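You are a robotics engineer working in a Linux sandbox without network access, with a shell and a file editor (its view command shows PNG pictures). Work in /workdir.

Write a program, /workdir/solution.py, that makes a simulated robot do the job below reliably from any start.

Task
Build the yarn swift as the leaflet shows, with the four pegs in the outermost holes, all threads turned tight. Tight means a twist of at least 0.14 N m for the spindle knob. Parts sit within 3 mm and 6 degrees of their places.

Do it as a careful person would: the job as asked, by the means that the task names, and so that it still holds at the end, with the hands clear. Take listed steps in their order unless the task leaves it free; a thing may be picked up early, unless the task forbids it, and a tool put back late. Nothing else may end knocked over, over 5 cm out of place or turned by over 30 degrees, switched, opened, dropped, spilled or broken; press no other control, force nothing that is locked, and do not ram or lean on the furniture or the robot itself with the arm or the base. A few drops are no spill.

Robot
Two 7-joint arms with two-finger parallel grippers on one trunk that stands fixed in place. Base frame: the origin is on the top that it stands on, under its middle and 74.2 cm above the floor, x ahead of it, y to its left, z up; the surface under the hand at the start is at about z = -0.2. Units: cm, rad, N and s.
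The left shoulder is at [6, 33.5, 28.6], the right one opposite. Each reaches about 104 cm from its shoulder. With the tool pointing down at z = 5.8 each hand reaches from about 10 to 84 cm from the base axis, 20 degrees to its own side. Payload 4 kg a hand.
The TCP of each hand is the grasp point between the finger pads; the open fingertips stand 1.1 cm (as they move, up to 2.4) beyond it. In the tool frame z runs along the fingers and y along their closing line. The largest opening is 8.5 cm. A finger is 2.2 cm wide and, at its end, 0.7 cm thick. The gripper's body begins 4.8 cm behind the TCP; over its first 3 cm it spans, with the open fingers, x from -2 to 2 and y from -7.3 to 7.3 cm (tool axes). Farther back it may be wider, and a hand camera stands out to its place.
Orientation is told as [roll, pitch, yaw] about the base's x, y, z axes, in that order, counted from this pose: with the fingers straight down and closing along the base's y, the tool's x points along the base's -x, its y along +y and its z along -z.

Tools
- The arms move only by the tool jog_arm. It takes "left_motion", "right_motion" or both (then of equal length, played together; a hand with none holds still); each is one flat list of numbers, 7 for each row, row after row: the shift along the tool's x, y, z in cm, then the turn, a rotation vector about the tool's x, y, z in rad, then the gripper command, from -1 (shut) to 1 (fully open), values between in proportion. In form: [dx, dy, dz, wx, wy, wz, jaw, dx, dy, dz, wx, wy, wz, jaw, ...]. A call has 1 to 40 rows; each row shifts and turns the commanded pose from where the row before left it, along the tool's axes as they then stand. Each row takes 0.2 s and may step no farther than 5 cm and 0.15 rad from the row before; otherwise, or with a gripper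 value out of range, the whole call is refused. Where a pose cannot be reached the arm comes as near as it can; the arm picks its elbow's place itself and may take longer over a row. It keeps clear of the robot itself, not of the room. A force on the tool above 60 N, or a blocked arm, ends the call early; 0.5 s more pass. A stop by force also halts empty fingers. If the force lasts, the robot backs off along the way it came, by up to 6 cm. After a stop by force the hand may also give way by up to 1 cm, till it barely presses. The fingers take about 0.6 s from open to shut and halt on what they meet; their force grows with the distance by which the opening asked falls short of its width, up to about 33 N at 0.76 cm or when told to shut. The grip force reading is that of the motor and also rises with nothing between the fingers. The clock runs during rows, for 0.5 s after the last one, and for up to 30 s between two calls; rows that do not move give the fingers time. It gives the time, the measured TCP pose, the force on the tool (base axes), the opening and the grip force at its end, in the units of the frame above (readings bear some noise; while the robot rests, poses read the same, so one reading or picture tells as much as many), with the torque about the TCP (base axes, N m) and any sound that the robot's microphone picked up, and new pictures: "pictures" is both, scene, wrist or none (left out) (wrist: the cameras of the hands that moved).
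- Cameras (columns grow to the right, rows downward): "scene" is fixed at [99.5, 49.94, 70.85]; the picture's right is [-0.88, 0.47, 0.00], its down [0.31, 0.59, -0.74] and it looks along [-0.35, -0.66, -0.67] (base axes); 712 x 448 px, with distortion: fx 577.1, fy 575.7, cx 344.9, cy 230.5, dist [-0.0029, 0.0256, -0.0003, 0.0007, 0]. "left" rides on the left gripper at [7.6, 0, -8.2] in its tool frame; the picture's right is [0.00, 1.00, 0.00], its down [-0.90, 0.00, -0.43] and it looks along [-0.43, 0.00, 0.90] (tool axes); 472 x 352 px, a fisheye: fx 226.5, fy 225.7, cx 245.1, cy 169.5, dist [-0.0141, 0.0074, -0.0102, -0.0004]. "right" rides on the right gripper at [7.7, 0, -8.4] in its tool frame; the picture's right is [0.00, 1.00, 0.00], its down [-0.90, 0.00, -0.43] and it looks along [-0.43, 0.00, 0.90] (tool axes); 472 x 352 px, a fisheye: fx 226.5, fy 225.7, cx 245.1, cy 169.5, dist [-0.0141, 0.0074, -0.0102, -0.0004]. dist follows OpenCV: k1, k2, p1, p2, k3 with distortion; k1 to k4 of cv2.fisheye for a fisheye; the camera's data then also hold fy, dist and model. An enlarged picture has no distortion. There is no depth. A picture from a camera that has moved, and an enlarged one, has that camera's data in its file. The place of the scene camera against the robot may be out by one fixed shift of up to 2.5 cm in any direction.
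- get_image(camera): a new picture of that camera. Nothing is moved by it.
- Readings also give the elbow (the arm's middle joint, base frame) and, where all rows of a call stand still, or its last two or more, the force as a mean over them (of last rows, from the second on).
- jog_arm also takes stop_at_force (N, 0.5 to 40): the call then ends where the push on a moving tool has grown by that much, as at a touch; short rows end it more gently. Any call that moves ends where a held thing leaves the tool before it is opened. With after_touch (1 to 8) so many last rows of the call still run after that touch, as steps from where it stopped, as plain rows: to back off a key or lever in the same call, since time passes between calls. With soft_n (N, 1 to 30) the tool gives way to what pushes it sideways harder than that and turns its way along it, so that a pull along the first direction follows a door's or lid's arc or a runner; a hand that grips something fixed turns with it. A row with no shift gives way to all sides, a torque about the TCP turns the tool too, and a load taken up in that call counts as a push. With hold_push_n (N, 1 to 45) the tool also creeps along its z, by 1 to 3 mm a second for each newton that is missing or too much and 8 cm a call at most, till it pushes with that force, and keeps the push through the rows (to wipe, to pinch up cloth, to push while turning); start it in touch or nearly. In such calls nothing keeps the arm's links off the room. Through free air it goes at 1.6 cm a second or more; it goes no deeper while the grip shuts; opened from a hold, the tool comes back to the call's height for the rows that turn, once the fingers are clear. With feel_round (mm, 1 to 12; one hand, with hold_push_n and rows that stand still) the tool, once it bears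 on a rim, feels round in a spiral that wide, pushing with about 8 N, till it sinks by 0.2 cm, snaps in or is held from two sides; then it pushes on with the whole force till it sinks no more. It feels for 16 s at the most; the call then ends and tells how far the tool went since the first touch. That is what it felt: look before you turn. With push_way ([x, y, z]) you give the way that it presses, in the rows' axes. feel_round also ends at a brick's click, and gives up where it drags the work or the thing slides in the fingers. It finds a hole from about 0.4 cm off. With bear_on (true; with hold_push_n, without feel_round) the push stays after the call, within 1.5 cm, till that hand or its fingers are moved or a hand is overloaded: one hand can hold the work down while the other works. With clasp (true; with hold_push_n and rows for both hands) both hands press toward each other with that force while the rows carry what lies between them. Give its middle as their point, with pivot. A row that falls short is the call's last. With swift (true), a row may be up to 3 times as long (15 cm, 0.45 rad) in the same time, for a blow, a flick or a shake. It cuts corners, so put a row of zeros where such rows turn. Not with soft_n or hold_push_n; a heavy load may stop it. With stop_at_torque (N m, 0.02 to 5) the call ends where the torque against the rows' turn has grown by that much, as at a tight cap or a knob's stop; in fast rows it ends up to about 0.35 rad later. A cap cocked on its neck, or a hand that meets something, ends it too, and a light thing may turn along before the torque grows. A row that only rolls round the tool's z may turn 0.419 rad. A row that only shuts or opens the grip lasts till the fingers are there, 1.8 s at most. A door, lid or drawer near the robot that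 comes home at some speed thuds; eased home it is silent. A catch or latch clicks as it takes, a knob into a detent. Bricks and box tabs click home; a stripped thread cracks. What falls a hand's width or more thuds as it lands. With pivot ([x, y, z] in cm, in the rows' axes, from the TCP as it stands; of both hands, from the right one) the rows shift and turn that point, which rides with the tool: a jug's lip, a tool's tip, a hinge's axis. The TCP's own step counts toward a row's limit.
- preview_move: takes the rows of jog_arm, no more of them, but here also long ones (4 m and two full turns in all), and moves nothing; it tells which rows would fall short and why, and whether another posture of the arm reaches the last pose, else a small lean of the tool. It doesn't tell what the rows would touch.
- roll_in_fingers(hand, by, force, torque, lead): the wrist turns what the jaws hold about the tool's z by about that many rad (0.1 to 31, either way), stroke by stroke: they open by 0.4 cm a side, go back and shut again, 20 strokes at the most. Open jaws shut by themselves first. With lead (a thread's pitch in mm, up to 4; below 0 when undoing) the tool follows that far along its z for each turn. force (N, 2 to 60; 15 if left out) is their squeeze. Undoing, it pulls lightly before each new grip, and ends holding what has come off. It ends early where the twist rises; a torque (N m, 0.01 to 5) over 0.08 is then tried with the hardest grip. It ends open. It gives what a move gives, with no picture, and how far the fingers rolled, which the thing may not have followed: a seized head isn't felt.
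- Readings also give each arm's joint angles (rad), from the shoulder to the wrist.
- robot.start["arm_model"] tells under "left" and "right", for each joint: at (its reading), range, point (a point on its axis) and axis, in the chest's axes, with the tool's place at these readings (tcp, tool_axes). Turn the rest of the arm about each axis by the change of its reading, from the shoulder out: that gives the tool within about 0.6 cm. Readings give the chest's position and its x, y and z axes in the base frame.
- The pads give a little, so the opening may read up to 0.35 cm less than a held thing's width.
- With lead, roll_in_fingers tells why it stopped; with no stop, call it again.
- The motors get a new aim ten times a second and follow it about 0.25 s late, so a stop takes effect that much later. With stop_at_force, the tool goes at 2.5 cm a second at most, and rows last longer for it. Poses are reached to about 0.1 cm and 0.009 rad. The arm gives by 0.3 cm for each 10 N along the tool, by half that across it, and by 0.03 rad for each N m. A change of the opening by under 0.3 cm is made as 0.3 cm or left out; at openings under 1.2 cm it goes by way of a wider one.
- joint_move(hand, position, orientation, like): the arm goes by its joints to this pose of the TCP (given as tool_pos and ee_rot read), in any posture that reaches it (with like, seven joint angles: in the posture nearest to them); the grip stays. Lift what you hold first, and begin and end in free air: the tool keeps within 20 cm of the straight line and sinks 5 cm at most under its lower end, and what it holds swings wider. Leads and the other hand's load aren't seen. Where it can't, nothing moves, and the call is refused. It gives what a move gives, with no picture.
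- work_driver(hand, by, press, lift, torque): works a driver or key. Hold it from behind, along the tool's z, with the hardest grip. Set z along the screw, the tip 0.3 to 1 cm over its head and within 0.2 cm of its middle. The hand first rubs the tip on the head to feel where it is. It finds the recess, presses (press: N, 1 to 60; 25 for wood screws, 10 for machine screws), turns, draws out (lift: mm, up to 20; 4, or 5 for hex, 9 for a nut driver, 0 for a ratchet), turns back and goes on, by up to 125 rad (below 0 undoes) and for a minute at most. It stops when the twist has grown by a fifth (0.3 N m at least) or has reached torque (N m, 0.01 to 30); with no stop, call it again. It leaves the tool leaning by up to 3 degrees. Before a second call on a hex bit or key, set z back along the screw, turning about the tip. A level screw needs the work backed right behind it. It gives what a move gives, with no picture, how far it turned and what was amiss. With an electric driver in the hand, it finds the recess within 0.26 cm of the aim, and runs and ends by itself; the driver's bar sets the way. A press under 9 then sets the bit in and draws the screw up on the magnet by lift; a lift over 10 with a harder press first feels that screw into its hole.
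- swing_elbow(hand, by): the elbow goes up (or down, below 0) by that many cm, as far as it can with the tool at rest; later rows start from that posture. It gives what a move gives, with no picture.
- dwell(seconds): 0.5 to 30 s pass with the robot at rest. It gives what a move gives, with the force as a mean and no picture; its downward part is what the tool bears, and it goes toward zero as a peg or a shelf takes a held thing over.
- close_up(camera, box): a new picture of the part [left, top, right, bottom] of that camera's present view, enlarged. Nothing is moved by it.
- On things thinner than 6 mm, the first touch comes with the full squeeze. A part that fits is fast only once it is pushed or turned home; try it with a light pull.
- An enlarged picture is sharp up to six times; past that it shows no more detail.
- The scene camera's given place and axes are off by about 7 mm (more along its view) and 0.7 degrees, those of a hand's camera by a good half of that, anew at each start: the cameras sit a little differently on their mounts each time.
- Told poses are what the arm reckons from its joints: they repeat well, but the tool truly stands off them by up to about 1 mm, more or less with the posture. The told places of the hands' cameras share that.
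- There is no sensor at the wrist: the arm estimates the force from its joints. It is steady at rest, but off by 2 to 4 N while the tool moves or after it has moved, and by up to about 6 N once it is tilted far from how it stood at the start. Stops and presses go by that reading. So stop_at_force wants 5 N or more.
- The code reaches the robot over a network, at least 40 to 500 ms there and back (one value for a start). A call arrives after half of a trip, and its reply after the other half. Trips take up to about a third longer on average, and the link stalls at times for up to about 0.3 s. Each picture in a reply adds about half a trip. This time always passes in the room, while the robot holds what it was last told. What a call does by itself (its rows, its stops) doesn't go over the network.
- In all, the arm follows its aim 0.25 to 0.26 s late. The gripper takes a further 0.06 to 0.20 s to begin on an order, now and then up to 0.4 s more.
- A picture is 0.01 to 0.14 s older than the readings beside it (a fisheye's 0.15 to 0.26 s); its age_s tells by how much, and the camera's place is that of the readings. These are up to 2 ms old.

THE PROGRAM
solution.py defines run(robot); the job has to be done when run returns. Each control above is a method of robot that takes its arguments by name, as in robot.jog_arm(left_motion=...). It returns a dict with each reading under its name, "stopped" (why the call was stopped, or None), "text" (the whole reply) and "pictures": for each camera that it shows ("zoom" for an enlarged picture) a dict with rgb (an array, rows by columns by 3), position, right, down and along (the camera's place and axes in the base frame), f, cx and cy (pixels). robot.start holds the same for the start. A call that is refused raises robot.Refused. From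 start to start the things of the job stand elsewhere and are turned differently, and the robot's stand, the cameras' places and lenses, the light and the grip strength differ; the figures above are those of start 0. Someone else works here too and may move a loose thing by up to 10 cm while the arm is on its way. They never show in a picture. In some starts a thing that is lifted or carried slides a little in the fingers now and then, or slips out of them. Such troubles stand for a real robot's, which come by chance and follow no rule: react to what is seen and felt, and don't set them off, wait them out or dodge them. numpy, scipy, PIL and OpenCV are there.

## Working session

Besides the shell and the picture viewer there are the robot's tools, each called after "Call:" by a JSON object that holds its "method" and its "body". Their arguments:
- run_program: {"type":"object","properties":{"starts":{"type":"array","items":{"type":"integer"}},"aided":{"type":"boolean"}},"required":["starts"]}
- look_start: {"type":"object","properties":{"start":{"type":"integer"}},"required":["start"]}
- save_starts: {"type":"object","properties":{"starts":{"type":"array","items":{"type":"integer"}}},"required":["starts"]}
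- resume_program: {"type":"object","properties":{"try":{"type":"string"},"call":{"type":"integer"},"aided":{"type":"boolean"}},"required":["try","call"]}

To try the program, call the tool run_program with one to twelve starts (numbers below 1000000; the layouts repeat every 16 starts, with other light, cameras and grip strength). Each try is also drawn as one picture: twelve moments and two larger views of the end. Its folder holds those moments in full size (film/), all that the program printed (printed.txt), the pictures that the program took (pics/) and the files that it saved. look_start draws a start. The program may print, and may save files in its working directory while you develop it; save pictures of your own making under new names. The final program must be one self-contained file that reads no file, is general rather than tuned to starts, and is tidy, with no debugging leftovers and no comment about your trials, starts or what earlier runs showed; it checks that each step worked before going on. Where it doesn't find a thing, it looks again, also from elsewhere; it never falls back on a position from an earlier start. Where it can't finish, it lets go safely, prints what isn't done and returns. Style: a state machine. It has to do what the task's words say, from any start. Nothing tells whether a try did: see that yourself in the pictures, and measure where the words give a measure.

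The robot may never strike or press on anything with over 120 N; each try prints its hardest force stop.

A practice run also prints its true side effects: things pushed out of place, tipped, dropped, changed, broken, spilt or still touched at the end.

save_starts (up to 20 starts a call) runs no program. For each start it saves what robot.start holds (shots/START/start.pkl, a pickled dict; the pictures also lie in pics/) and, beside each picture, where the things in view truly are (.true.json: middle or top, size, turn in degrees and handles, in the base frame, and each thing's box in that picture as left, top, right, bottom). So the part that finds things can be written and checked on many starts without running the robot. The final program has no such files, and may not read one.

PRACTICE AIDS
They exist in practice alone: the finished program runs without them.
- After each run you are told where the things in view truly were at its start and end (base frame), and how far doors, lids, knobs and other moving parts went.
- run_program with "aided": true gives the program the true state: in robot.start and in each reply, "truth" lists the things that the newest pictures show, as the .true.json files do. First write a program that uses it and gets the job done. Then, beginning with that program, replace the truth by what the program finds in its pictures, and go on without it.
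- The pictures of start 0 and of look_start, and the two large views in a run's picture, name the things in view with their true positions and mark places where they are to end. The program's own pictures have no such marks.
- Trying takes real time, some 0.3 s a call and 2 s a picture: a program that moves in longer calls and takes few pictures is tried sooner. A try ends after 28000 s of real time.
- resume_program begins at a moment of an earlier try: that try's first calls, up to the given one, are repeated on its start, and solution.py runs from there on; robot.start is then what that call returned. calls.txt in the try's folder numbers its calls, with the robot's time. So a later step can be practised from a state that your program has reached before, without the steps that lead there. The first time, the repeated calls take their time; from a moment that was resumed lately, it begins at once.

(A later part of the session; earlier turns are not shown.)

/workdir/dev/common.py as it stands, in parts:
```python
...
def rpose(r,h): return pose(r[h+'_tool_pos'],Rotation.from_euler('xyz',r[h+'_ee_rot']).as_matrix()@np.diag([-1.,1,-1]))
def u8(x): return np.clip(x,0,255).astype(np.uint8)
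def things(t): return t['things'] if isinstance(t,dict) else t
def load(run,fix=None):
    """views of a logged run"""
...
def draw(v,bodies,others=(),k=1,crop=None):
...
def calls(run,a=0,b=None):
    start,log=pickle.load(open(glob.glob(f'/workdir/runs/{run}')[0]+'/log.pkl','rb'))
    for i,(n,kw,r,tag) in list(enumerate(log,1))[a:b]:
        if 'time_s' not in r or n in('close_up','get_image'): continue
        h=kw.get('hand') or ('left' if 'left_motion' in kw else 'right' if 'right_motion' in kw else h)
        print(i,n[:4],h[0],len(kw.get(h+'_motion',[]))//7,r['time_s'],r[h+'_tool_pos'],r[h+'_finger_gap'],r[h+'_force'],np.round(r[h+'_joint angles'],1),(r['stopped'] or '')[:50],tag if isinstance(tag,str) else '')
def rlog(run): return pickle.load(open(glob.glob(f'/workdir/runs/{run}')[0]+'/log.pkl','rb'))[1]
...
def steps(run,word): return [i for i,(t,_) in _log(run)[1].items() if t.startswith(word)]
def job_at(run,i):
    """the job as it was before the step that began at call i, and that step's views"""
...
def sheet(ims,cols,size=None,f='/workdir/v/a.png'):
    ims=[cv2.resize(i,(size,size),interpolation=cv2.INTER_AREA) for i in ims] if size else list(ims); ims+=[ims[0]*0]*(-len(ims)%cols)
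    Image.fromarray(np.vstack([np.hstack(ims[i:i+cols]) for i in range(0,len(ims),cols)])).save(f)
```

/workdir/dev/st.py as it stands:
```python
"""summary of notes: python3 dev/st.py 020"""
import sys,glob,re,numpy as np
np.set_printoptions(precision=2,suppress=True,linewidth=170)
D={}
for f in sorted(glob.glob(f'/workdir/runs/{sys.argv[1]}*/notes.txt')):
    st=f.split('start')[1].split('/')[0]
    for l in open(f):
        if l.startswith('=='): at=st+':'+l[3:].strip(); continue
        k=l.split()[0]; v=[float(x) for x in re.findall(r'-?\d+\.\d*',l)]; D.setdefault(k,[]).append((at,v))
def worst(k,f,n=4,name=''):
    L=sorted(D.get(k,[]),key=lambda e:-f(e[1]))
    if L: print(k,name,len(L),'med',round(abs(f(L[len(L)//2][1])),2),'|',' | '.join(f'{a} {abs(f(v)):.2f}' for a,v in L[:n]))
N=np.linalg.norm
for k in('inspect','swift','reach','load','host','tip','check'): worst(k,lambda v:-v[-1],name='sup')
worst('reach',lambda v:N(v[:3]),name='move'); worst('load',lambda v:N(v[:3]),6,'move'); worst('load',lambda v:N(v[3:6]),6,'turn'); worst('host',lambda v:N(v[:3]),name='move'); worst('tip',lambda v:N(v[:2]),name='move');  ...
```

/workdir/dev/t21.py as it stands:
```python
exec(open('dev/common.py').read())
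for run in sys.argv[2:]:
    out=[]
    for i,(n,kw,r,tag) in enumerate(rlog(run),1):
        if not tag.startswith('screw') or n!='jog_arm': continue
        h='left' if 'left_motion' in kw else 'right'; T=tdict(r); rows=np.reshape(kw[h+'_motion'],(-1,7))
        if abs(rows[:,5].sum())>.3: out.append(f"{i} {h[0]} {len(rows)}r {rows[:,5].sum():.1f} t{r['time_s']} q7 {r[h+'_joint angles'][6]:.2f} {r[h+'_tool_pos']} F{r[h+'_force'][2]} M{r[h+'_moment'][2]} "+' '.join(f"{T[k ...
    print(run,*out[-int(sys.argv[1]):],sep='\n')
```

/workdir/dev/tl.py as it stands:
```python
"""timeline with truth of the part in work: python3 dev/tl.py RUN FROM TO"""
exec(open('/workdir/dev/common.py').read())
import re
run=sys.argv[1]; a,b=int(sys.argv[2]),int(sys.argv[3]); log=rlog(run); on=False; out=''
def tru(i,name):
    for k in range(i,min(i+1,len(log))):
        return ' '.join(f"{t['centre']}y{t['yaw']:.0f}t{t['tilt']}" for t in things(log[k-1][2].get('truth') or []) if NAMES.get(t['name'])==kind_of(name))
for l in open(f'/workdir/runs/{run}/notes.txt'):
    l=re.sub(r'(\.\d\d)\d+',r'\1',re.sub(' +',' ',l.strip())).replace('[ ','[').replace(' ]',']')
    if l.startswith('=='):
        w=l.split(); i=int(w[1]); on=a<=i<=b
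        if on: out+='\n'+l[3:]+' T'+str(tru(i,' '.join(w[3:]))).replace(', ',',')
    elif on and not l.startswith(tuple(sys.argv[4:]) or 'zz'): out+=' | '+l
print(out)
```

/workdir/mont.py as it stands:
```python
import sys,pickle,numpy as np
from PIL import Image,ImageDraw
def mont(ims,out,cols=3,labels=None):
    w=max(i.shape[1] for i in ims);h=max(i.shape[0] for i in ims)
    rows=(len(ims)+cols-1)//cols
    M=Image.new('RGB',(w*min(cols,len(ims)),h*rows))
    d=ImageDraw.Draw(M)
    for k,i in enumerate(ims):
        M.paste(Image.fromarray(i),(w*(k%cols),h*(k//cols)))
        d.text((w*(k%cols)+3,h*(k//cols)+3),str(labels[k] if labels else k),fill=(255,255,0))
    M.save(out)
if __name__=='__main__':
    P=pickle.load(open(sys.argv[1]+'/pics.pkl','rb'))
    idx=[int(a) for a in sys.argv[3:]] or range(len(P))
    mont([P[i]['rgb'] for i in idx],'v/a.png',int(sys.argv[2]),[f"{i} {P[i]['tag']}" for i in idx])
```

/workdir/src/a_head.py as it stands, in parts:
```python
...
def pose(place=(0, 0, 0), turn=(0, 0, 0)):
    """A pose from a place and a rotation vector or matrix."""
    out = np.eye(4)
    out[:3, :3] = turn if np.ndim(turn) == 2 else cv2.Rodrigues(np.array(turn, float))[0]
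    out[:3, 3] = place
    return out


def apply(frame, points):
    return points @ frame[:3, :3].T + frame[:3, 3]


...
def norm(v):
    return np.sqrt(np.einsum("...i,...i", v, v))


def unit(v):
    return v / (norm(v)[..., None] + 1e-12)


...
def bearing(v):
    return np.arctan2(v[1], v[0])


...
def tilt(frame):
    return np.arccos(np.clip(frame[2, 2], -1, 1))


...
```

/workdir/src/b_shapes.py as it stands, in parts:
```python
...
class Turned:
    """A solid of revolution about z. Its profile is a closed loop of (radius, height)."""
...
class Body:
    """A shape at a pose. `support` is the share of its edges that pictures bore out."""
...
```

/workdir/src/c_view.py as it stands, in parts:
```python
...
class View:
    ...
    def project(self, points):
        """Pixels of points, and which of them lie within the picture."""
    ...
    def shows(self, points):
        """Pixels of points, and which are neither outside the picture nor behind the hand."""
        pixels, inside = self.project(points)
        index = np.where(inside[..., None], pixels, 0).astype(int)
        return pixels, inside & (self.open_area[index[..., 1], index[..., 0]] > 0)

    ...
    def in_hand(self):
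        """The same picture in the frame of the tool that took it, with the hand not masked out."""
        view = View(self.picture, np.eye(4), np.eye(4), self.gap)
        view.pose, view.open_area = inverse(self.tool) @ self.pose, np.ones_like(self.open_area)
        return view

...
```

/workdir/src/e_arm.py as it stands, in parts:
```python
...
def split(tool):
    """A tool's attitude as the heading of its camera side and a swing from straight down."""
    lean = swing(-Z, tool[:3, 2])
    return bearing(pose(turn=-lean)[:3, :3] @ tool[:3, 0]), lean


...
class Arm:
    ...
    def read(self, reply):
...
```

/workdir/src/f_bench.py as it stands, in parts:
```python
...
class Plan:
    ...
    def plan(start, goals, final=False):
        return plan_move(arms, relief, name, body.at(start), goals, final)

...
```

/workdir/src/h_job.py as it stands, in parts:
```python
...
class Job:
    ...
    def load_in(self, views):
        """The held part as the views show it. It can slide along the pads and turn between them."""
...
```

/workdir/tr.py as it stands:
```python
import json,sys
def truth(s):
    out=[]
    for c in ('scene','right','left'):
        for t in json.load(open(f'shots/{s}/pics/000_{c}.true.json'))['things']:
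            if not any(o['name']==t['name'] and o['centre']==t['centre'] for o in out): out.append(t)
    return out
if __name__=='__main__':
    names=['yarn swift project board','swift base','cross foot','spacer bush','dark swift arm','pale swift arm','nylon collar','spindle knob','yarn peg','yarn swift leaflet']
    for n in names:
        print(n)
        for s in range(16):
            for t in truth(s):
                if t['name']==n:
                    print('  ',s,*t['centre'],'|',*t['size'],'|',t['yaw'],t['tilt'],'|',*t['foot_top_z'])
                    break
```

```bash
cd /workdir && python3 dev/tl.py 023_start12 160 345 swift tip reach | cut -c1-330; grep -A1 "enter knob" runs/023_start*/notes.txt | grep depth | awk '{printf "%s:%s ", substr($1,15,3), $3}'
```

```text
165 reach dark arm T[62.4,-18.0,1.4]y136t0
167 grip dark arm T[62.4,-18.0,1.4]y136t0
171 align dark arm T[62.3,-18.0,2.0]y136t0 | load [-0.36 0.05 0.61] [0.00 -0.07 0.00] 0.64 | host [-0.01 -0.02 -0.02] [0. -0. 0.] 0.46
175 enter dark arm T[58.6,27.2,10.6]y135t5 | enter depth 0.89 [-0.04 0.01] [-1. -0.2 -1.3] | load [-0.02 0.01 -0.05] [-0. -0.01 -0.00] 0.73 | net depth 0.83
179 lower dark arm T[55.7,24.3,9.3]y136t1 | lower [0.00 -0.01 -0.10] [0.6 1. 0.9]
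181 check dark arm T[55.8,24.3,5.9]y136t0 | host [-0.01 0.01 -0.04] [0. -0. -0.] 0.55 | check [-0.02 -0.06 0.04] 1.0 0.55
185 choose dark arm T[55.8,24.3,5.9]y136t0 | inspect pale arm [44.95 -1.91 1.43] 0.0 -> [44.85 -1.89 1.39] 0.08 0.69 | plan pale arm left True 1.2 [45.20 2.49 3.18] [52.63 21.14 7.67]
193 reach pale arm T[45.0,-1.9,1.4]y85t0
195 grip pale arm T[45.0,-1.9,1.4]y85t0
199 align pale arm T[45.0,-1.9,1.9]y85t0 | load [-0.25 0.05 1.64] [0.00 -0.13 -0.00] 0.85 | host [0.04 -0.07 -0.04] [0. 0. 0.00] 0.32
203 enter pale arm T[52.8,27.1,9.5]y-134t8 | enter depth 0.93 [0.01 0.06] [0.6 1.4 -2.1] | load [0.02 0.02 0.01] [-0. 0. 0.] 0.75 | net depth 0.9
207 lower pale arm T[55.8,24.4,8.2]y-134t0 | lower [0.01 0.01 1.82] [0.8 0.4 -1.5] | lower [0.03 0.00 1.82] [-1.3 0.6 -1.]
209 lift_off pale arm T[55.8,24.3,7.8]y-134t0
210 align pale arm T[55.8,24.4,11.1]y-134t0 | load [-0.06 -0.01 0.11] [0.00 -0.01 -0.] 0.5 | host [0.08 -0.02 -0.10] [0. 0. 0.00] 0.29
214 enter pale arm T[52.7,27.2,10.9]y-134t2 | enter depth 0.94 [-0.00 0.04] [-1.3 1.2 -2.] | load [-0.04 -0.01 0.10] [0.00 -0.01 -0.00] 0.72 | net depth 0.82
218 lower pale arm T[55.8,24.4,8.1]y-134t1 | lower [0.02 -0.02 1.77] [-0.2 -0.2 -2.6] | lower [0.04 -0.04 1.73] [-0.1 -0.3 -0.2]
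220 lift_off pale arm T[55.9,24.4,7.8]y-134t0
221 align pale arm T[55.8,24.4,11.3]y-134t0 | load [0.04 0. -0.03] [0.00 0.01 0.00] 0.81 | host [0.08 -0.01 -0.05] [-0. 0. 0.] 0.27
225 enter pale arm T[52.8,27.2,11.1]y-134t0 | enter depth 0.98 [0.02 0.04] [1.1 -0.2 -2.3] | load [-0.04 -0.04 -0.05] [-0. -0.00 -0.] 0.75 | net depth 0.9
229 lower pale arm T[55.8,24.4,8.2]y-134t0 | lower [0.05 0.02 1.85] [-0.8 1.9 0.8] | lower [0.00 0.01 1.85] [-1.8 1.1 1.]
231 lift_off pale arm T[55.8,24.4,7.8]y-134t1 | SETBACK it doesn't go on in this grip
232 recover pale arm T[55.9,24.5,11.1]y-134t0
232 lay_down pale arm T[55.9,24.5,11.1]y-134t0 | load [0.00 0.01 0.01] [0. 0.00 -0.00] 0.81
237 choose pale arm T[44.9,-1.9,1.4]y85t0 | inspect base [55.68 24.31 4.80] 0.0 -> [63.81 34.00 4.83] 0.01 0.22 | inspect base [63.79 34.02 4.84] 0.36 -> [63.82 33.97 4.80] 0.0 0.37 | inspect pale arm [44.93 -1.85 1.43] 0.0 -> [45.1 0.28 1.43] 0.09 0.58 | plan pale arm left True 1.2 [45.51 4.66 3.18] [60.25 31.38 7.67]
259 reach pale arm T[45.3,0.2,1.4]y85t0
261 grip pale arm T[45.3,0.2,1.4]y85t0
265 align pale arm T[45.3,0.2,2.0]y85t0 | load [-0.01 0.06 0.08] [0. 0.00 -0.00] 0.8 | host [0.08 -0.01 -0.05] [0. 0. -0.00] 0.34
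269 enter pale arm T[61.4,37.3,11.1]y-144t0 | enter depth 0.89 [0.00 0.00] [-1.6 1.5 -1.3] | load [0.00 -0.01 -0.01] [-0.00 0.00 0.] 0.72 | net depth 0.87
273 lower pale arm T[63.9,34.0,8.3]y-144t0 | lower [-0.05 -0.01 1.80] [-0.2 1.7 -0.6] | lower [-0.00 -0.02 1.76] [-0.3 -0.3 1.3]
275 lift_off pale arm T[64.0,34.0,7.8]y-144t1 | SETBACK it doesn't go on in this grip
276 recover pale arm T[63.9,34.1,11.4]y-144t0
276 lay_down pale arm T[63.9,34.1,11.4]y-144t0 | load [-0.04 -0.00 -0.01] [0.00 -0.00 -0.] 0.83
281 choose pale arm T[45.3,0.2,1.4]y84t0 | inspect pale arm [45.20 0.26 1.43] 0.0 -> [45.09 0.17 1.41] 0.08 0.67 | plan pale arm left True 1.1 [45.51 4.55 3.18] [59.62 32.74 7.67]
289 reach pale arm T[45.3,0.2,1.4]y84t0
291 grip pale arm T[45.3,0.2,1.4]y84t0
295 align pale arm T[45.3,0.2,2.0]y84t0 | load [-0.12 0.06 0.04] [0.00 -0.00 -0.00] 0.82 | host [0.01 -0.02 -0.06] [0. 0. 0.00] 0.47
299 enter pale arm T[62.7,37.9,11.2]y-163t0 | enter depth 0.91 [0.01 -0.08] [-0.1 0.3 -1.2] | load [0.00 -0.01 0.22] [-0.00 -0.03 0.00] 0.66 | net depth 0.69
303 lower pale arm T[64.0,34.0,8.0]y-164t2 | lower [0.10 -0.03 1.82] [-1.1 0.6 -2.8] | lower [-0.01 0.04 -0.06] [0.4 -0.1 0.4]
306 check pale arm T[63.9,34.1,5.9]y-163t0 | host [-0.01 0.02 -0.04] [0. 0. 0.00] 0.39 | check [-0.01 0.02 0.01] 1.0 0.59
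310 choose pale arm T[63.9,34.1,5.9]y-163t0 | inspect collar [59.90 -8.42 0.97] 0.0 -> [61.60 -5.09 2.55] 0.75 0.18 | inspect collar [61.88 -4.40 1.46] 0.56 -> [61.85 -4.39 0.86] 0.02 0.54 | plan collar left True 1.5 [61.85 -4.39 3.16] [63.84 33.97 9.52]
324 reach collar T[62.0,-4.4,0.9]y49t0
326 grip collar T[62.0,-4.4,0.9]y49t0
330 align collar T[61.9,-4.4,1.6]y48t0 | load [-0.08 0.05 0.15] [0.00 -0.01 -0.] 0.45 | host [0.03 0.03 -0.01] [0. 0. -0.00] 0.55
334 enter collar T[63.6,38.0,10.6]y79t0 | enter depth 0.98 [-0.01 0.02] [0.1 1.6 -0.3] | load [0.00 0.04 -0.02] [0.00 0.00 0.] 0.54 | net depth 0.94
338 lower collar T[64.0,34.0,8.7]y79t1 | lower [0.03 0.02 -0.14] [-2.1 0.4 1.]
340 check collar T[64.0,34.1,7.3]y79t0 | host [0.06 0.07 -0.07] [0. 0. 0.00] 0.5 | check [0.06 -0.02 0.01] 1.0 0.54
344 choose collar T[64.0,34.1,7.3]y79t0 | inspect knob [53.02 -18.39 1.53] 0.0 -> [56.74 -15.64 1.44] 3.09 0.4 | SETBACK the knob can't be gripped where it is
0/n:0.45 1/n:0.5 11/:0.53 12/:0.54 13/:0.06 13/:0.09 13/:0.09 2/n:0.36 3/n:0.37 7/n:0.11 7/n:0.11 7/n:0.12 8/n:0.13 9/n:0.46 
```

```bash
cd /workdir && cat >> dev/common.py <<'EOF'
def changes(run,a=0,b=None,tol=.5):
    last={}
    for i,(n,kw,r,tag) in list(enumerate(rlog(run),1))[:b]:
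        out=[]
        for t in things(r.get('truth') or []):
            k=t['name']; 
            if 'peg' in k: continue
            v=np.r_[t['centre'],t['yaw']/10,t['tilt']/10] if 'yaw' in t else np.array(t['centre'])
            if k not in last or norm(v-last[k])>tol:
                if k in last: out.append(f"{k} {t['centre']} y{t.get('yaw')} t{t.get('tilt')}")
                last[k]=v
        if out and i>=a: print(i,tag,r.get('time_s'),*out)
EOF
cat > /tmp/t.py <<'EOF'
exec(open('dev/common.py').read())
calls('023_start12',230,246); changes('023_start12',232,330)
EOF
python3 /tmp/t.py | sed 's/  */ /g' | cut -c1-220
```

```text
231 jog_ l 9 420.5 [52.43, 20.99, 10.64] 3.34 [-1.8, 1.1, 1.0] [ 0.8 0.7 0.7 1.8 -0.4 0.7 -0.8] stopped in row 3 (left hand): the force on the too lower pale arm
232 jog_ l 6 422.3 [52.5, 21.05, 13.91] 3.34 [-0.3, 0.0, -1.8] [ 0.8 0.6 0.7 1.8 -0.3 0.8 -0.8] lift_off pale arm
233 jog_ l 21 427.1 [45.35, 2.76, 6.42] 3.34 [-1.5, 0.3, -2.2] [ 0.4 0.7 -0.2 1.7 -0. 0.6 1.1] lay_down pale arm
235 jog_ l 2 428.4 [45.36, 2.76, 6.41] 3.34 [-1.5, 0.4, -2.2] [ 0.4 0.7 -0.2 1.7 -0. 0.6 1.1] lay_down pale arm
236 jog_ l 9 430.8 [45.37, 2.86, 4.36] 3.34 [-1.5, 0.2, -0.8] [ 0.4 0.7 -0.2 1.7 -0. 0.6 1.1] lay_down pale arm
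237 jog_ l 1 431.8 [45.38, 2.86, 4.39] 5.02 [-1.4, 1.1, -0.1] [ 0.4 0.7 -0.2 1.7 -0. 0.6 1.1] lay_down pale arm
238 jog_ l 14 435.2 [57.27, 29.48, 17.79] 8.51 [0.6, 0.2, 1.3] [-0.1 0.5 -0. 1.8 -0.4 0.7 1. ] choose pale arm
240 jog_ l 7 437.4 [51.0, 21.69, 17.81] 8.51 [0.5, 2.4, 0.3] [ 0.1 0.3 -0.1 2. -0.3 0.5 0.8] choose pale arm
242 jog_ l 7 441.4 [57.16, 29.53, 16.71] 8.51 [-0.2, 0.7, 0.1] [-0.1 0.5 -0.1 1.8 -0.4 0.6 1. ] choose pale arm
244 jog_ l 7 443.6 [50.89, 21.72, 16.65] 8.51 [-2.1, 0.9, 0.3] [ 0.1 0.4 -0.1 2. -0.3 0.5 0.8] choose pale arm
246 jog_ l 6 446.3 [54.49, 25.35, 21.15] 8.51 [0.2, 0.2, 1.3] [ 0. 0.3 -0. 1.8 -0.3 0.7 0.9] choose pale arm
232 lift_off pale arm 422.3 pale swift arm [55.9, 24.5, 11.1] y-134.0 t0
233 lay_down pale arm 427.1 pale swift arm [44.9, -2.0, 3.6] y85.0 t1
236 lay_down pale arm 430.8 pale swift arm [44.9, -1.9, 1.5] y85.0 t1
238 choose pale arm 435.2 cross foot [63.9, 34.0, 1.4] y34.0 t0 spacer bush [63.9, 34.1, 3.7] y25.0 t0 dark swift arm [64.0, 34.1, 5.9] y-74.0 t0 pale swift arm [45.3, 0.2, 1.4] y85.0 t0 nylon collar [62.0, -4.4, 0.9] y4
265 grip pale arm 475.2 pale swift arm [45.3, 0.2, 2.0] y85.0 t0
266 align pale arm 479.8 pale swift arm [66.1, 30.8, 11.1] y-144.0 t0
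268 align pale arm 482.0 pale swift arm [61.4, 37.3, 11.1] y-144.0 t0
270 enter pale arm 484.0 pale swift arm [63.8, 34.1, 11.1] y-144.0 t0
271 enter pale arm 485.2 pale swift arm [63.9, 34.0, 9.6] y-144.0 t0
272 enter pale arm 487.8 pale swift arm [63.9, 34.0, 8.3] y-144.0 t0
274 lower pale arm 489.7 pale swift arm [63.9, 34.0, 7.8] y-144.0 t1
276 lift_off pale arm 492.7 pale swift arm [63.9, 34.1, 11.4] y-144.0 t0
277 lay_down pale arm 497.3 pale swift arm [45.3, 0.2, 3.6] y85.0 t1
280 lay_down pale arm 501.1 pale swift arm [45.3, 0.2, 1.6] y85.0 t0
296 align pale arm 532.3 pale swift arm [65.0, 30.2, 11.1] y-164.0 t0
298 align pale arm 534.4 pale swift arm [62.7, 37.9, 11.2] y-163.0 t0
300 enter pale arm 536.3 pale swift arm [63.9, 34.1, 11.1] y-163.0 t0
301 enter pale arm 537.5 pale swift arm [63.9, 34.1, 9.6] y-163.0 t0
302 enter pale arm 540.1 pale swift arm [64.0, 34.0, 8.0] y-164.0 t2
305 lower pale arm 543.9 pale swift arm [63.9, 34.1, 5.9] y-164.0 t1
330 grip collar 580.1 nylon collar [61.9, -4.4, 1.6] y48.0 t0
```

View /workdir/runs/023_start12/film.png

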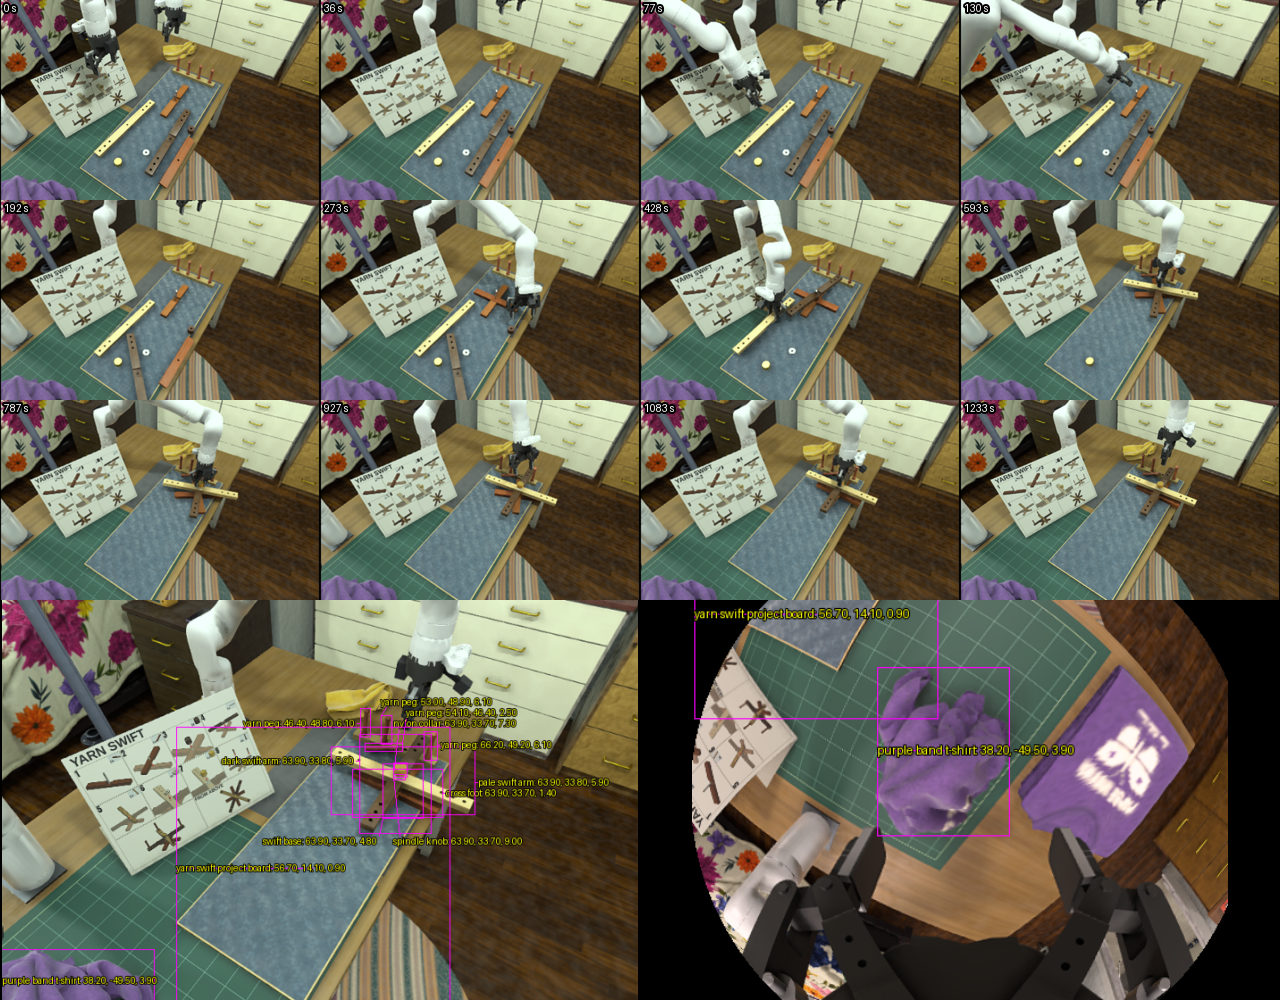

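```bash
cd /workdir && cat > /tmp/t.py <<'EOF'
exec(open('dev/common.py').read())
L=rlog('023_start12')
for i in range(231,240): print(i,L[i-1][0],[(t['name'][-9:],t['centre'],t['yaw']) for t in things(L[i-1][2]['truth']) if t['name'] in('dark swift arm','swift base','yarn swift project board','spacer bush')],[l for l in L[i-1][2]['text'].split('\n') if 'heard' in l or 'sound' in l])
j,V=job_at('023_start12',232); T=j.arm.aim
for r in np.reshape(L[232][1]['left_motion'],(-1,7)):
    T=T@pose(r[:3],r[3:6]); w=T@j.load.pose; print(w[:3,3].round(1),round(np.degrees(bearing(w[:3,0]))),round(np.degrees(tilt(w))),end='; ')
EOF
python3 /tmp/t.py | sed 's/  */ /g'; ls runs/023_start12/film
```

```text
231 jog_arm [('acer bush', [55.9, 24.4, 3.7], -17.0), ('swift arm', [55.9, 24.4, 5.9], -103.0), ('wift base', [55.8, 24.4, 4.8], 91.0), ('ect board', [56.0, 10.2, 0.9], 91.0)] []
232 jog_arm [('acer bush', [55.9, 24.4, 3.7], -17.0), ('swift arm', [55.9, 24.4, 5.9], -103.0), ('wift base', [55.8, 24.4, 4.8], 91.0), ('ect board', [56.0, 10.2, 0.9], 91.0)] []
233 jog_arm [('acer bush', [55.9, 24.3, 3.7], -17.0), ('swift arm', [55.9, 24.3, 5.9], -104.0), ('ect board', [56.0, 10.2, 0.9], 91.0), ('wift base', [55.8, 24.4, 4.8], 91.0)] []
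234 close_up [('acer bush', [55.9, 24.3, 3.7], -17.0), ('swift arm', [55.9, 24.3, 5.9], -104.0), ('ect board', [56.0, 10.2, 0.9], 91.0), ('wift base', [55.8, 24.4, 4.8], 91.0)] []
235 jog_arm [('acer bush', [55.9, 24.3, 3.7], -17.0), ('swift arm', [55.9, 24.3, 5.9], -104.0), ('ect board', [56.0, 10.2, 0.9], 91.0), ('wift base', [55.8, 24.4, 4.8], 91.0)] []
236 jog_arm [('acer bush', [55.9, 24.3, 3.7], -17.0), ('swift arm', [55.9, 24.3, 5.9], -104.0), ('ect board', [56.0, 10.2, 0.9], 91.0), ('wift base', [55.8, 24.4, 4.8], 91.0)] []
237 jog_arm [('acer bush', [55.9, 24.3, 3.7], -17.0), ('swift arm', [55.9, 24.3, 5.9], -104.0), ('ect board', [56.0, 10.2, 0.9], 91.0), ('wift base', [55.8, 24.4, 4.8], 91.0)] []
238 jog_arm [('acer bush', [63.9, 34.1, 3.7], 25.0), ('swift arm', [64.0, 34.1, 5.9], -74.0), ('wift base', [63.9, 34.0, 4.8], 124.0), ('ect board', [56.4, 12.4, 0.9], 90.0)] []
239 close_up [('acer bush', [63.9, 34.1, 3.7], 25.0), ('swift arm', [64.0, 34.1, 5.9], -74.0), ('wift base', [63.9, 34.0, 4.8], 124.0), ('ect board', [56.4, 12.4, 0.9], 90.0)] []
[55.7 24.4 10.2] -134 0; [55.7 22.9 10.2] -142 1; [55.6 21.4 10.1] -149 2; [55.4 19.8 10. ] -157 3; [55.2 18.2 8.9] -165 4; [54.8 16.6 9.4] -173 5; [54.5 15. 9.4] 179 5; [54. 13.3 9.4] 172 6; [53.4 11.7 9.4] 164 6; [52.8 10.1 9.3] 156 6; [52.1 8.6 7.6] 148 6; [51.4 7. 7.1] 140 6; [50.6 5.6 5.8] 132 5; [49.7 4.2 4.1] 124 5; [48.8 2.8 4.4] 116 4; [47.8 1.5 4.5] 109 3; [46.9 0.3 4.5] 101 2; [45.9 -0.8 4.3] 93 1; [44.9 -1.9 2.5] 85 0; [44.9 -1.9 2.5] 85 0; [44.9 -1.9 2.5] 85 0; 00_0s.png
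01_36s.png
02_77s.png
03_130s.png
04_192s.png
05_273s.png
06_428s.png
07_593s.png
08_787s.png
09_927s.png
10_1083s.png
11_1233s.png
```

```bash
cd /workdir && python3 dev/tl.py 023_start0 26 135 swift tip reach | tr '|' '\n' | grep -v -E "inspect (base|pale|dark|cross|collar|bush)" | cut -c1-130; python3 dev/tl.py 023_start8 60 100 swift tip | cut -c1-250; python3 dev/st.py 023 | cut -c1-260
```

```text
26 take_stock board T 
 inspect knob [60.82 -38.35 1.91] 0.69 -> [57.92 -41.82 2.31] 1.65 0.23 
 SETBACK the knob is nowhere in sight
76 recover knob T[57.3,-42.3,1.8]y-17t0
76 take_stock knob T[57.3,-42.3,1.8]y-17t0 
 inspect knob [76.48 -40.59 0.58] 0.75 -> [80.51 -37.42 1.53] 0.18 0.26 
 inspect knob [60.82 -38.35 1.91] 0.69 -> [57.59 -42.04 1.88] 1.78 0.27 
 SETBACK the knob is nowhere in sight
106 recover knob T[57.3,-42.3,1.8]y-17t0
106 take_stock knob T[57.3,-42.3,1.8]y-17t0 
 inspect knob [76.49 -40.62 0.57] 0.78 -> [80.55 -37.35 1.41] 0.29 0.25 
 inspect knob [60.82 -38.35 1.91] 0.69 -> [57.28 -42.43 1.79] 0.01 0.42
120 choose knob T[57.3,-42.3,1.8]y-17t0 
 plan dark arm right False 0.9 [51.44 -21.09 3.49] [67.25 -15.70 3.49]
128 reach dark arm T[51.5,-20.7,1.7]y90t0
130 grip dark arm T[51.5,-20.7,1.7]y90t0
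134 lay_down dark arm T[51.6,-20.7,2.3]y90t0 
 load [-0.09 0.12 0.08] [-0.00 -0.00 0.00] 0.19

60 choose knob T[68.1,-11.0,1.1]y73t0 | inspect cross foot [76.66 -3.84 0.64] 0.37 -> [76.63 -3.84 0.60] 0.31 0.38 | plan cross foot right False 4.7 [76.64 -4.69 2.95] [69.23 -22.80 3.85]
68 reach cross foot T[76.6,-3.9,0.6]y-89t20 | reach [0.00 0.02 -0.] 0.46
70 grip cross foot T[76.6,-3.9,0.6]y-89t20 | SETBACK the fingers met something on their way
72 recover cross foot T[76.6,-3.9,0.6]y-89t20
72 choose cross foot T[76.6,-3.9,0.6]y-89t20 | inspect cross foot [76.63 -3.81 0.60] 0.46 -> [76.62 -3.86 0.56] 0.31 0.36 | plan cross foot right False 4.7 [76.63 -4.72 2.91] [69.23 -22.80 3.84]
80 reach cross foot T[76.6,-3.9,0.6]y-89t20 | reach [-0.04 0.09 -0.] 0.29
82 grip cross foot T[76.6,-3.9,0.6]y-89t20
86 lay_down cross foot T[76.5,-4.0,1.2]y-90t23 | load [-0.53 -0.08 0.48] [0.00 -0.01 0.01] 0.33
91 choose cross foot T[70.3,-23.0,1.0]y135t0 | inspect cross foot [69.83 -23.40 1.49] 0.0 -> [70.30 -23.04 0.95] 0.0 0.5 | plan cross foot right True 0.9 [67.35 -20.08 2.80] [55.88 15.70 2.80]
99 reach cross foot T[70.3,-23.0,1.0]y135t0 | reach [-0.05 0.05 -0.] 0.69
inspect sup 236 med 0.53 | 2:112 choose cross foot 0.04 | 12:577 choose knob 0.13 | 12:511 screw_on knob 0.14 | 12:577 choose knob 0.14
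swift sup 247 med 0.47 | 12:237 choose pale arm 0.08 | 12:237 choose pale arm 0.09 | 12:511 screw_on knob 0.26 | 12:577 choose knob 0.27
reach sup 129 med 0.59 | 8:80 reach cross foot 0.29 | 12:137 reach bush 0.38 | 1:211 reach knob 0.41 | 7:68 reach cross foot 0.41
load sup 245 med 0.56 | 0:134 lay_down dark arm 0.19 | 11:75 lay_down dark arm 0.23 | 2:78 lay_down dark arm 0.24 | 8:428 align peg 3 0.29
host sup 216 med 0.54 | 12:568 align knob 0.07 | 12:655 align knob 0.08 | 12:221 align pale arm 0.27 | 12:210 align pale arm 0.29
tip sup 85 med 0.45 | 13:237 align knob 0.30 | 13:253 align knob 0.33 | 3:238 align knob 0.33 | 12:366 align knob 0.35
check sup 97 med 0.56 | 8:173 check dark arm 0.32 | 11:162 check dark arm 0.35 | 3:143 check dark arm 0.38 | 0:211 check bush 0.40
reach move 129 med 0.05 | 6:153 reach pale arm 0.29 | 6:96 reach bush 0.25 | 7:171 reach pale arm 0.17 | 11:174 reach pale arm 0.16
load move 245 med 0.09 | 12:199 align pale arm 1.66 | 8:86 lay_down cross foot 0.72 | 12:171 align dark arm 0.71 | 2:98 align cross foot 0.51 | 8:105 align cross foot 0.41 | 3:165 enter pale arm 0.41
load turn 245 med 0.01 | 12:199 align pale arm 0.13 | 12:171 align dark arm 0.07 | 7:374 align peg 1 0.06 | 2:98 align cross foot 0.06 | 8:105 align cross foot 0.06 | 3:165 enter pale arm 0.05
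host move 216 med 0.13 | 11:343 check peg 1 0.35 | 6:171 check pale arm 0.35 | 0:413 check peg 1 0.34 | 6:160 align pale arm 0.31
tip move 85 med 0.02 | 3:161 align pale arm 0.04 | 13:245 align knob 0.04 | 6:240 align knob 0.04 | 12:366 align knob 0.04
check dz 97 med 0.03 | 10:84 check cross foot 0.26 | 0:182 check cross foot 0.18 | 0:239 check dark arm 0.15 | 7:84 check cross foot 0.14
net  98 med 0.87 | 10:227 enter dark arm 0.09 | 10:165 enter dark arm 0.05 | 10:134 enter dark arm 0.03 | 10:196 enter dark arm 0.03
```

```bash
cd /workdir && cat > /tmp/t.py <<'EOF'
exec(open('dev/common.py').read())
ims=[]
for run,w,k in(('023_start13','align knob',0),('023_start7','align knob',1),('023_start0','align knob',1)):
    j,V=job_at(run,steps(run,w)[0]); l=j.load_in(V); v=V[k].in_hand(); ims.append(draw(v,[l],k=2,crop=440))
j,V=job_at('023_start0',26)
p=np.array([60.9,-38.3,1.8]); W=[v for v in V if v.fisheye is None and v.shows(p[None])[1][0] and norm(v.project(p)[0]-236)<60]
print(len(W)); ims+=[u8(v.rgb) for v in W[:3]]
sheet(ims,3,400)
EOF
python3 /tmp/t.py | tail -1
```

```text
2
```

View /workdir/v/a.png

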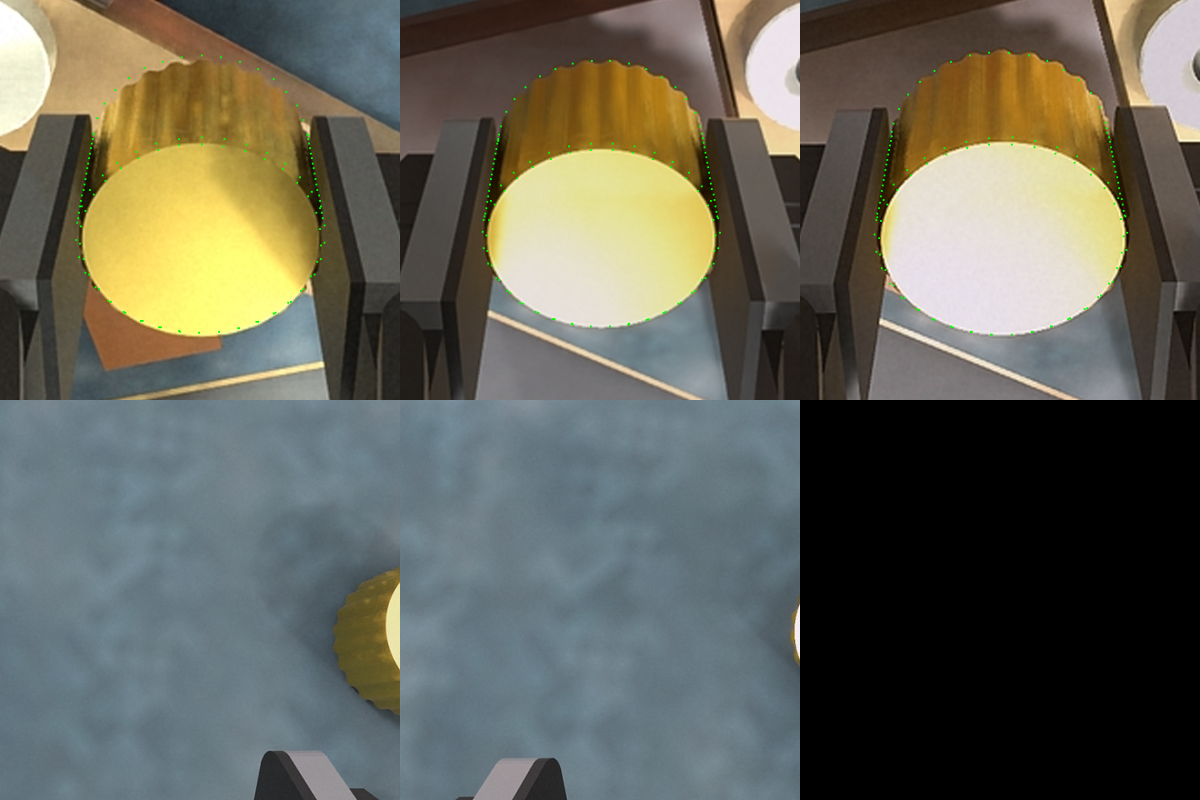

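```bash
cd /workdir && for s in 0 1 2 3 7 8 9 11 12; do echo $s $(grep -E "^(stroke|torque)" runs/023_start$s/notes.txt | awk '/^stroke/{printf "%s:",$2} /^torque/{printf "%s ",$2}'); done; python3 dev/t21.py 6 023_start8 023_start9 023_start11| cut -c1-170; cat > /tmp/t.py <<'EOF'
exec(open('dev/common.py').read())
for st in(0,13,10,6):
    s=pickle.load(open(f'shots/{st}/start.pkl','rb'))
    for h in('left','right'): print(st,h,np.array(s['arm_model'][h]['point'][:2]).ravel(),s['arm_model'][h]['axis'][0],s['chest position'])
EOF
python3 /tmp/t.py
```

```text
0 -2.31:0.0 -2.4:0.01 -2.41:0.02 -2.41:0.01 -2.4:0.02 -2.41:0.04 -2.4:0.01 0.37:0.19 2.15:0.31
1 -2.35:0.04 -2.4:0.01 -2.4:0.04 -2.41:0.02 -2.41:0.02 -2.41:0.02 -2.41:0.02 0.75:0.15 2.08:0.28
2 -2.36:0.04 -2.4:0.03 -2.41:0.02 -2.41:0.03 -2.41:0.0 -2.4:0.02 -2.41:0.02 -2.41:0.02 -2.4:0.02 1.74:0.32
3 -2.38:0.03 1.72:0.02 -2.41:0.02 -2.41:0.01 -0.86:0.03 2.08:0.02 -2.4:0.06 -2.41:0.02 -2.4:0.03 -2.41:0.09 -0.16:0.23
7 -2.35:0.03 -2.4:0.02 -2.4:0.03 -2.41:-0.02 -0.62:0.01 -2.41:0.0 -2.4:0.02 -2.41:0.0 -2.41:0.03 -2.4:0.03 -0.79:0.22
8 -2.35:0.03 -2.4:0.02 -2.4:0.04 -2.42:0.02 -2.41:0.03 -2.4:0.02 -2.41:0.03 -2.41:0.03 -2.41:0.01 -1.32:0.17 1.76:0.26
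9 -2.32:0.01 -2.4:0.01 -2.4:0.08 -2.41:0.02 1.86:0.03 -2.41:0.02 -2.4:-0.01 -2.41:0.03 -0.07:0.09 1.69:0.31
11 -2.39:0.03 -2.42:0.0 -2.4:0.04 -2.41:-0.03 -2.41:0.0 -2.4:0.04 -2.4:0.03 0.83:0.28
12 -2.34:0.05 1.17:0.03 -2.4:0.03 -2.41:0.03 1.07:0.02 -2.41:0.02 -2.41:0.02 -2.41:0.02 -1.09:0.45 -0.4:0.25
023_start8
332 l 38r 4.6 t716.8 q7 1.92 [60.19, 15.59, 9.71] F5.4 M-0.05 -24.0 [60.2, 15.6, 8.6] 89.0 [60.2, 15.6, 4.4] 
337 l 35r -4.7 t731.1 q7 -1.97 [60.17, 15.62, 9.68] F0.4 M0.01 -30.0 [60.2, 15.6, 8.6] 89.0 [60.2, 15.6, 4.4] 
339 l 38r 4.6 t739.1 q7 0.99 [60.18, 15.54, 9.59] F2.2 M0.02 129.0 [60.2, 15.6, 8.5] 90.0 [60.2, 15.6, 4.4] row 30 
344 l 27r -3.6 t752.0 q7 -1.97 [60.1, 15.59, 9.81] F1.2 M0.07 122.0 [60.2, 15.6, 8.5] 90.0 [60.2, 15.6, 4.4] 
346 l 38r 4.6 t755.7 q7 -1.61 [60.19, 15.58, 9.82] F1.1 M-0.08 105.0 [60.2, 15.6, 8.5] 76.0 [60.2, 15.6, 4.4] row 7 (
351 l 13r 1.3 t765.9 q7 -0.58 [57.27, 20.39, 16.88] F-0.4 M0.05 98.0 [60.3, 15.6, 8.5] 70.0 [60.3, 15.6, 4.4] 
023_start9
291 l 38r 4.6 t650.1 q7 1.72 [38.92, 4.05, 10.73] F4.9 M-0.26 50.0 [39.0, 4.1, 9.7] 135.0 [39.0, 4.1, 5.3] 
296 l 35r -4.7 t665.1 q7 -1.97 [38.95, 4.1, 10.82] F0.6 M-0.28 43.0 [39.0, 4.1, 9.7] 135.0 [39.0, 4.1, 5.3] 
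298 l 38r 4.6 t673.2 q7 -0.17 [38.94, 4.06, 10.77] F0.8 M-0.19 -85.0 [39.0, 4.1, 9.7] 135.0 [39.0, 4.1, 5.3] row 21 
303 l 18r -2.4 t684.7 q7 -1.98 [39.0, 4.05, 10.81] F0.0 M-0.15 -92.0 [39.0, 4.1, 9.7] 135.0 [39.0, 4.1, 5.3] 
305 l 38r 4.6 t689.5 q7 -1.57 [39.03, 4.03, 10.78] F1.5 M-0.3 -118.0 [39.0, 4.0, 9.7] 130.0 [39.0, 4.0, 5.3] row 8 (
310 l 12r 1.2 t700.2 q7 -0.71 [38.37, 9.4, 20.21] F0.3 M-0.09 -123.0 [39.1, 3.9, 9.7] 124.0 [39.1, 3.9, 5.3] 
023_start11
292 r 38r 4.6 t719.8 q7 -2.11 [55.03, 10.36, 9.47] F9.1 M-0.19 107.0 [55.0, 10.4, 9.1] 95.0 [55.0, 10.4, 4.6] 
297 r 35r -4.7 t736.1 q7 2.06 [54.97, 10.44, 10.18] F-1.9 M-0.17 100.0 [55.0, 10.4, 9.1] 95.0 [55.0, 10.4, 4.6] 
299 r 38r 4.6 t746.4 q7 -2.12 [55.03, 10.42, 10.1] F5.8 M-0.15 -162.0 [55.0, 10.4, 9.0] 95.0 [55.0, 10.4, 4.6] 
304 r 35r -4.7 t762.5 q7 2.07 [54.93, 10.44, 9.76] F-2.2 M-0.24 -169.0 [55.0, 10.4, 9.0] 95.0 [55.0, 10.4, 4.6] 
306 r 38r 4.6 t768.5 q7 0.82 [55.02, 10.54, 9.77] F-1.4 M-0.29 112.0 [55.0, 10.4, 8.9] 96.0 [55.0, 10.4, 4.6] row 14 
311 r 7r 0.3 t779.4 q7 0.45 [49.53, 10.19, 17.67] F-0.9 M-0.29 107.0 [55.0, 10.5, 8.9] 94.0 [55.0, 10.5, 4.6] 
0 left [  6.    33.   -12.83   5.98  33.54   0.  ] [0.0, 0.0, -1.0] [0.0, 0.0, 28.58]
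0 right [  6.   -33.   -12.83   5.86 -33.52   0.  ] [0.0, 0.0, 1.0] [0.0, 0.0, 28.58]
13 left [  6.    33.   -12.83   6.43  32.68   0.  ] [0.0, 0.0, -1.0] [0.0, 0.01, 28.58]
13 right [  6.   -33.   -12.83   6.07 -33.53   0.  ] [0.0, 0.0, 1.0] [0.0, 0.01, 28.58]
10 left [  6.    33.   -12.83   5.72  33.46   0.  ] [0.0, 0.0, -1.0] [-0.01, 0.01, 28.57]
10 right [  6.   -33.   -12.83   5.99 -33.54   0.  ] [0.0, 0.0, 1.0] [-0.01, 0.01, 28.57]
6 left [  6.    33.   -12.83   5.83  33.51   0.  ] [0.0, 0.0, -1.0] [0.02, -0.02, 28.58]
6 right [  6.   -33.   -12.83   6.16 -33.51   0.  ] [0.0, 0.0, 1.0] [0.02, -0.02, 28.58]
```

```bash
cd /workdir && cat > dev/t24.py <<'EOF'
"""along-sight bias of in-hand fits for ring variants"""
exec(open('dev/common.py').read())
def note(*w): pass
import os
def sl(r,h,ri=(.55,.45)): return [(0.45,0),(r,0),(r,h),(ri[0],h)]+([(ri[1],h-.1)] if ri[1] else [])
VAR={'knob':[[(0.45,0),(b,0),(r,2.2),(0,2.2),(0,1.6),(.45,1.6)] for r,b in((1.64,1.66),(1.66,1.66),(1.65,1.69))],
 'bush':[None,sl(1.56,2.8),sl(1.59,2.8)],'collar':[None,sl(1.46,1),sl(1.5,1)],'peg':[None]}
R={}
for run in sorted(os.listdir('runs')):
  if run[:3] not in('020','023'): continue
  for k in VAR:
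    for i in steps(run,'align '+k)[:1]:
      j,V=job_at(run,i); l0=j.load; row=[]
      for p in VAR[k]:
        j.load=Body(Turned(j.bench.scale,*p),l0.pose) if p else l0; l=j.load_in(V); d=l.middle-l0.middle; s=unit(l0.middle-(7.6,0,-8.2))
        row.append((d@s,d@np.cross(Y,s),l.support))
      R.setdefault(k,[]).append(row)
for k,r in R.items():
    r=np.array(r)
    for n in range(r.shape[1]): print(k,n,np.round(np.sort(r[:,n,0]),2),'perp',r[:,n,1].mean().round(2),r[:,n,1].std().round(2),'sup',r[:,n,2].min().round(2),r[:,n,2].mean().round(2))
EOF
python3 dev/t24.py | sed 's/  */ /g'
```

```text
knob 0 [-0.13 -0.08 -0.05 -0.02 -0. 0. 0. 0. 0.04 0.04 0.07 0.11 0.12 0.13] perp 0.01 0.05 sup 0.4 0.52
knob 1 [-0.06 -0.05 -0.02 -0.01 -0. -0. 0.01 0.04 0.04 0.05 0.07 0.09 0.15 0.18] perp 0.02 0.05 sup 0.41 0.5
knob 2 [-0.03 -0.02 0.01 0.08 0.09 0.1 0.1 0.11 0.11 0.14 0.16 0.2 0.21 0.22] perp 0.0 0.05 sup 0.4 0.52
bush 0 [-0.23 -0.21 -0.2 -0.15 -0.02 0.01 0.03 0.04 0.05 0.1 0.1 0.1 0.11 0.17 0.22] perp -0.0 0.06 sup 0.36 0.52
bush 1 [-0.29 -0.26 -0.23 -0.21 -0.03 -0.02 -0.01 -0.01 -0. 0.01 0.07 0.07 0.08 0.11 0.19] perp -0.0 0.06 sup 0.39 0.55
bush 2 [-0.14 -0.13 -0.13 -0.12 -0.09 -0.06 0.02 0.05 0.15 0.17 0.17 0.22 0.24 0.28 0.3 ] perp -0.01 0.06 sup 0.38 0.54
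collar 0 [-0.07 -0.01 0. 0.01 0.04 0.06 0.07 0.08 0.1 0.11 0.16 0.17 0.18 0.28] perp -0.01 0.03 sup 0.29 0.51
collar 1 [-0.23 -0.22 -0.16 -0.16 -0.13 -0.11 -0.08 -0.06 -0.02 -0. 0. 0.06 0.07 0.08] perp -0.01 0.03 sup 0.25 0.46
collar 2 [-0.05 0.04 0.05 0.11 0.11 0.11 0.11 0.13 0.13 0.18 0.22 0.26 0.28 0.33] perp -0.01 0.03 sup 0.27 0.47
peg 0 [-0.46 -0.11 -0.01 0.01 0.04 0.06 0.08 0.12 0.12 0.12 0.17] perp -0.03 0.05 sup 0.36 0.42
```

```bash
cd /workdir && cat > /tmp/t.py <<'EOF'
exec(open('dev/common.py').read())
R=[]
for run in('023_start13','023_start10','023_start6','023_start8','023_start9'):
    for i,(n,kw,r,tag) in enumerate(rlog(run),1):
        if n!='jog_arm': continue
        h='left' if 'left_motion' in kw else 'right'; T=rpose(r,h); q=r[h+'_joint angles']
        if q[3]<.55: R.append((round(q[3],2),round(float(norm(apply(T,-31*Z)-(6,33 if h=='left' else -33,28.58))),1),round(float(norm(split(T)[1])),2)))
print(sorted(set(R))[::3])
print(rlog('023_start13')[262][2]['text'][-420:])
calls('023_start8',69,72)
j,V=job_at('023_start8',70); print(j.plan.pick,j.plan.opening,j.bench.board.pose[:3,3],j.bench.board.shape.half)
j,V=job_at('023_start8',68); sheet([draw(V[0],[j.bench.parts['cross foot']],k=2)],1)
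EOF
python3 /tmp/t.py
```

```text
[(0.02, 73.5, 0.0), (0.03, 73.5, 0.06), (0.04, 73.5, 0.01), (0.06, 73.5, 0.07), (0.14, 73.4, 0.06), (0.27, 72.8, 0.0), (0.31, 72.7, 0.0), (0.32, 72.7, 0.01), (0.37, 72.4, 0.15), (0.4, 71.9, 0.55), (0.41, 71.8, 0.55), (0.42, 71.8, 0.55)]
.63]
right_ee_rot: [-0.003, 0.0, -2.543]
right_force: [-0.2, -0.9, -0.2]
right_moment: [0.1, -0.12, 0.21]
right_finger_gap: 8.52
right_grip_force: 0.1
right_joint angles: [-0.604, 0.318, -0.274, 1.332, 0.082, 1.506, 0.935]
right_elbow: [16.32, -40.8, 68.59]
left joints allow a turn about the tool's z of: [2.967, -3.142]
chest position: [0.0, 0.01, 28.58]
chest axes: [[1.0, 0.0, 0.0], [0.0, 1.0, 0.0], [0.0, 0.0, 1.0]]
71 jog_ r 2 155.0 [76.65, -4.63, 6.08] 4.92 [-1.0, 1.2, 1.5] [ 0.   1.4 -0.8  0.4  0.3  1.3  1.4]  grip cross foot
72 jog_ r 7 157.0 [76.82, -4.6, 3.39] 4.92 [-0.4, 0.2, 1.3] [ 0.   1.4 -0.8  0.4  0.3  1.3  1.4]  grip cross foot
[[-0.008  1.    -0.005 76.645]
 [ 0.852  0.01   0.523 -4.666]
 [ 0.523 -0.    -0.853  2.95 ]
 [ 0.     0.     0.     1.   ]] 4.945807117459969 [60.018  1.703  0.049] [38.105 15.335  1.394]
```

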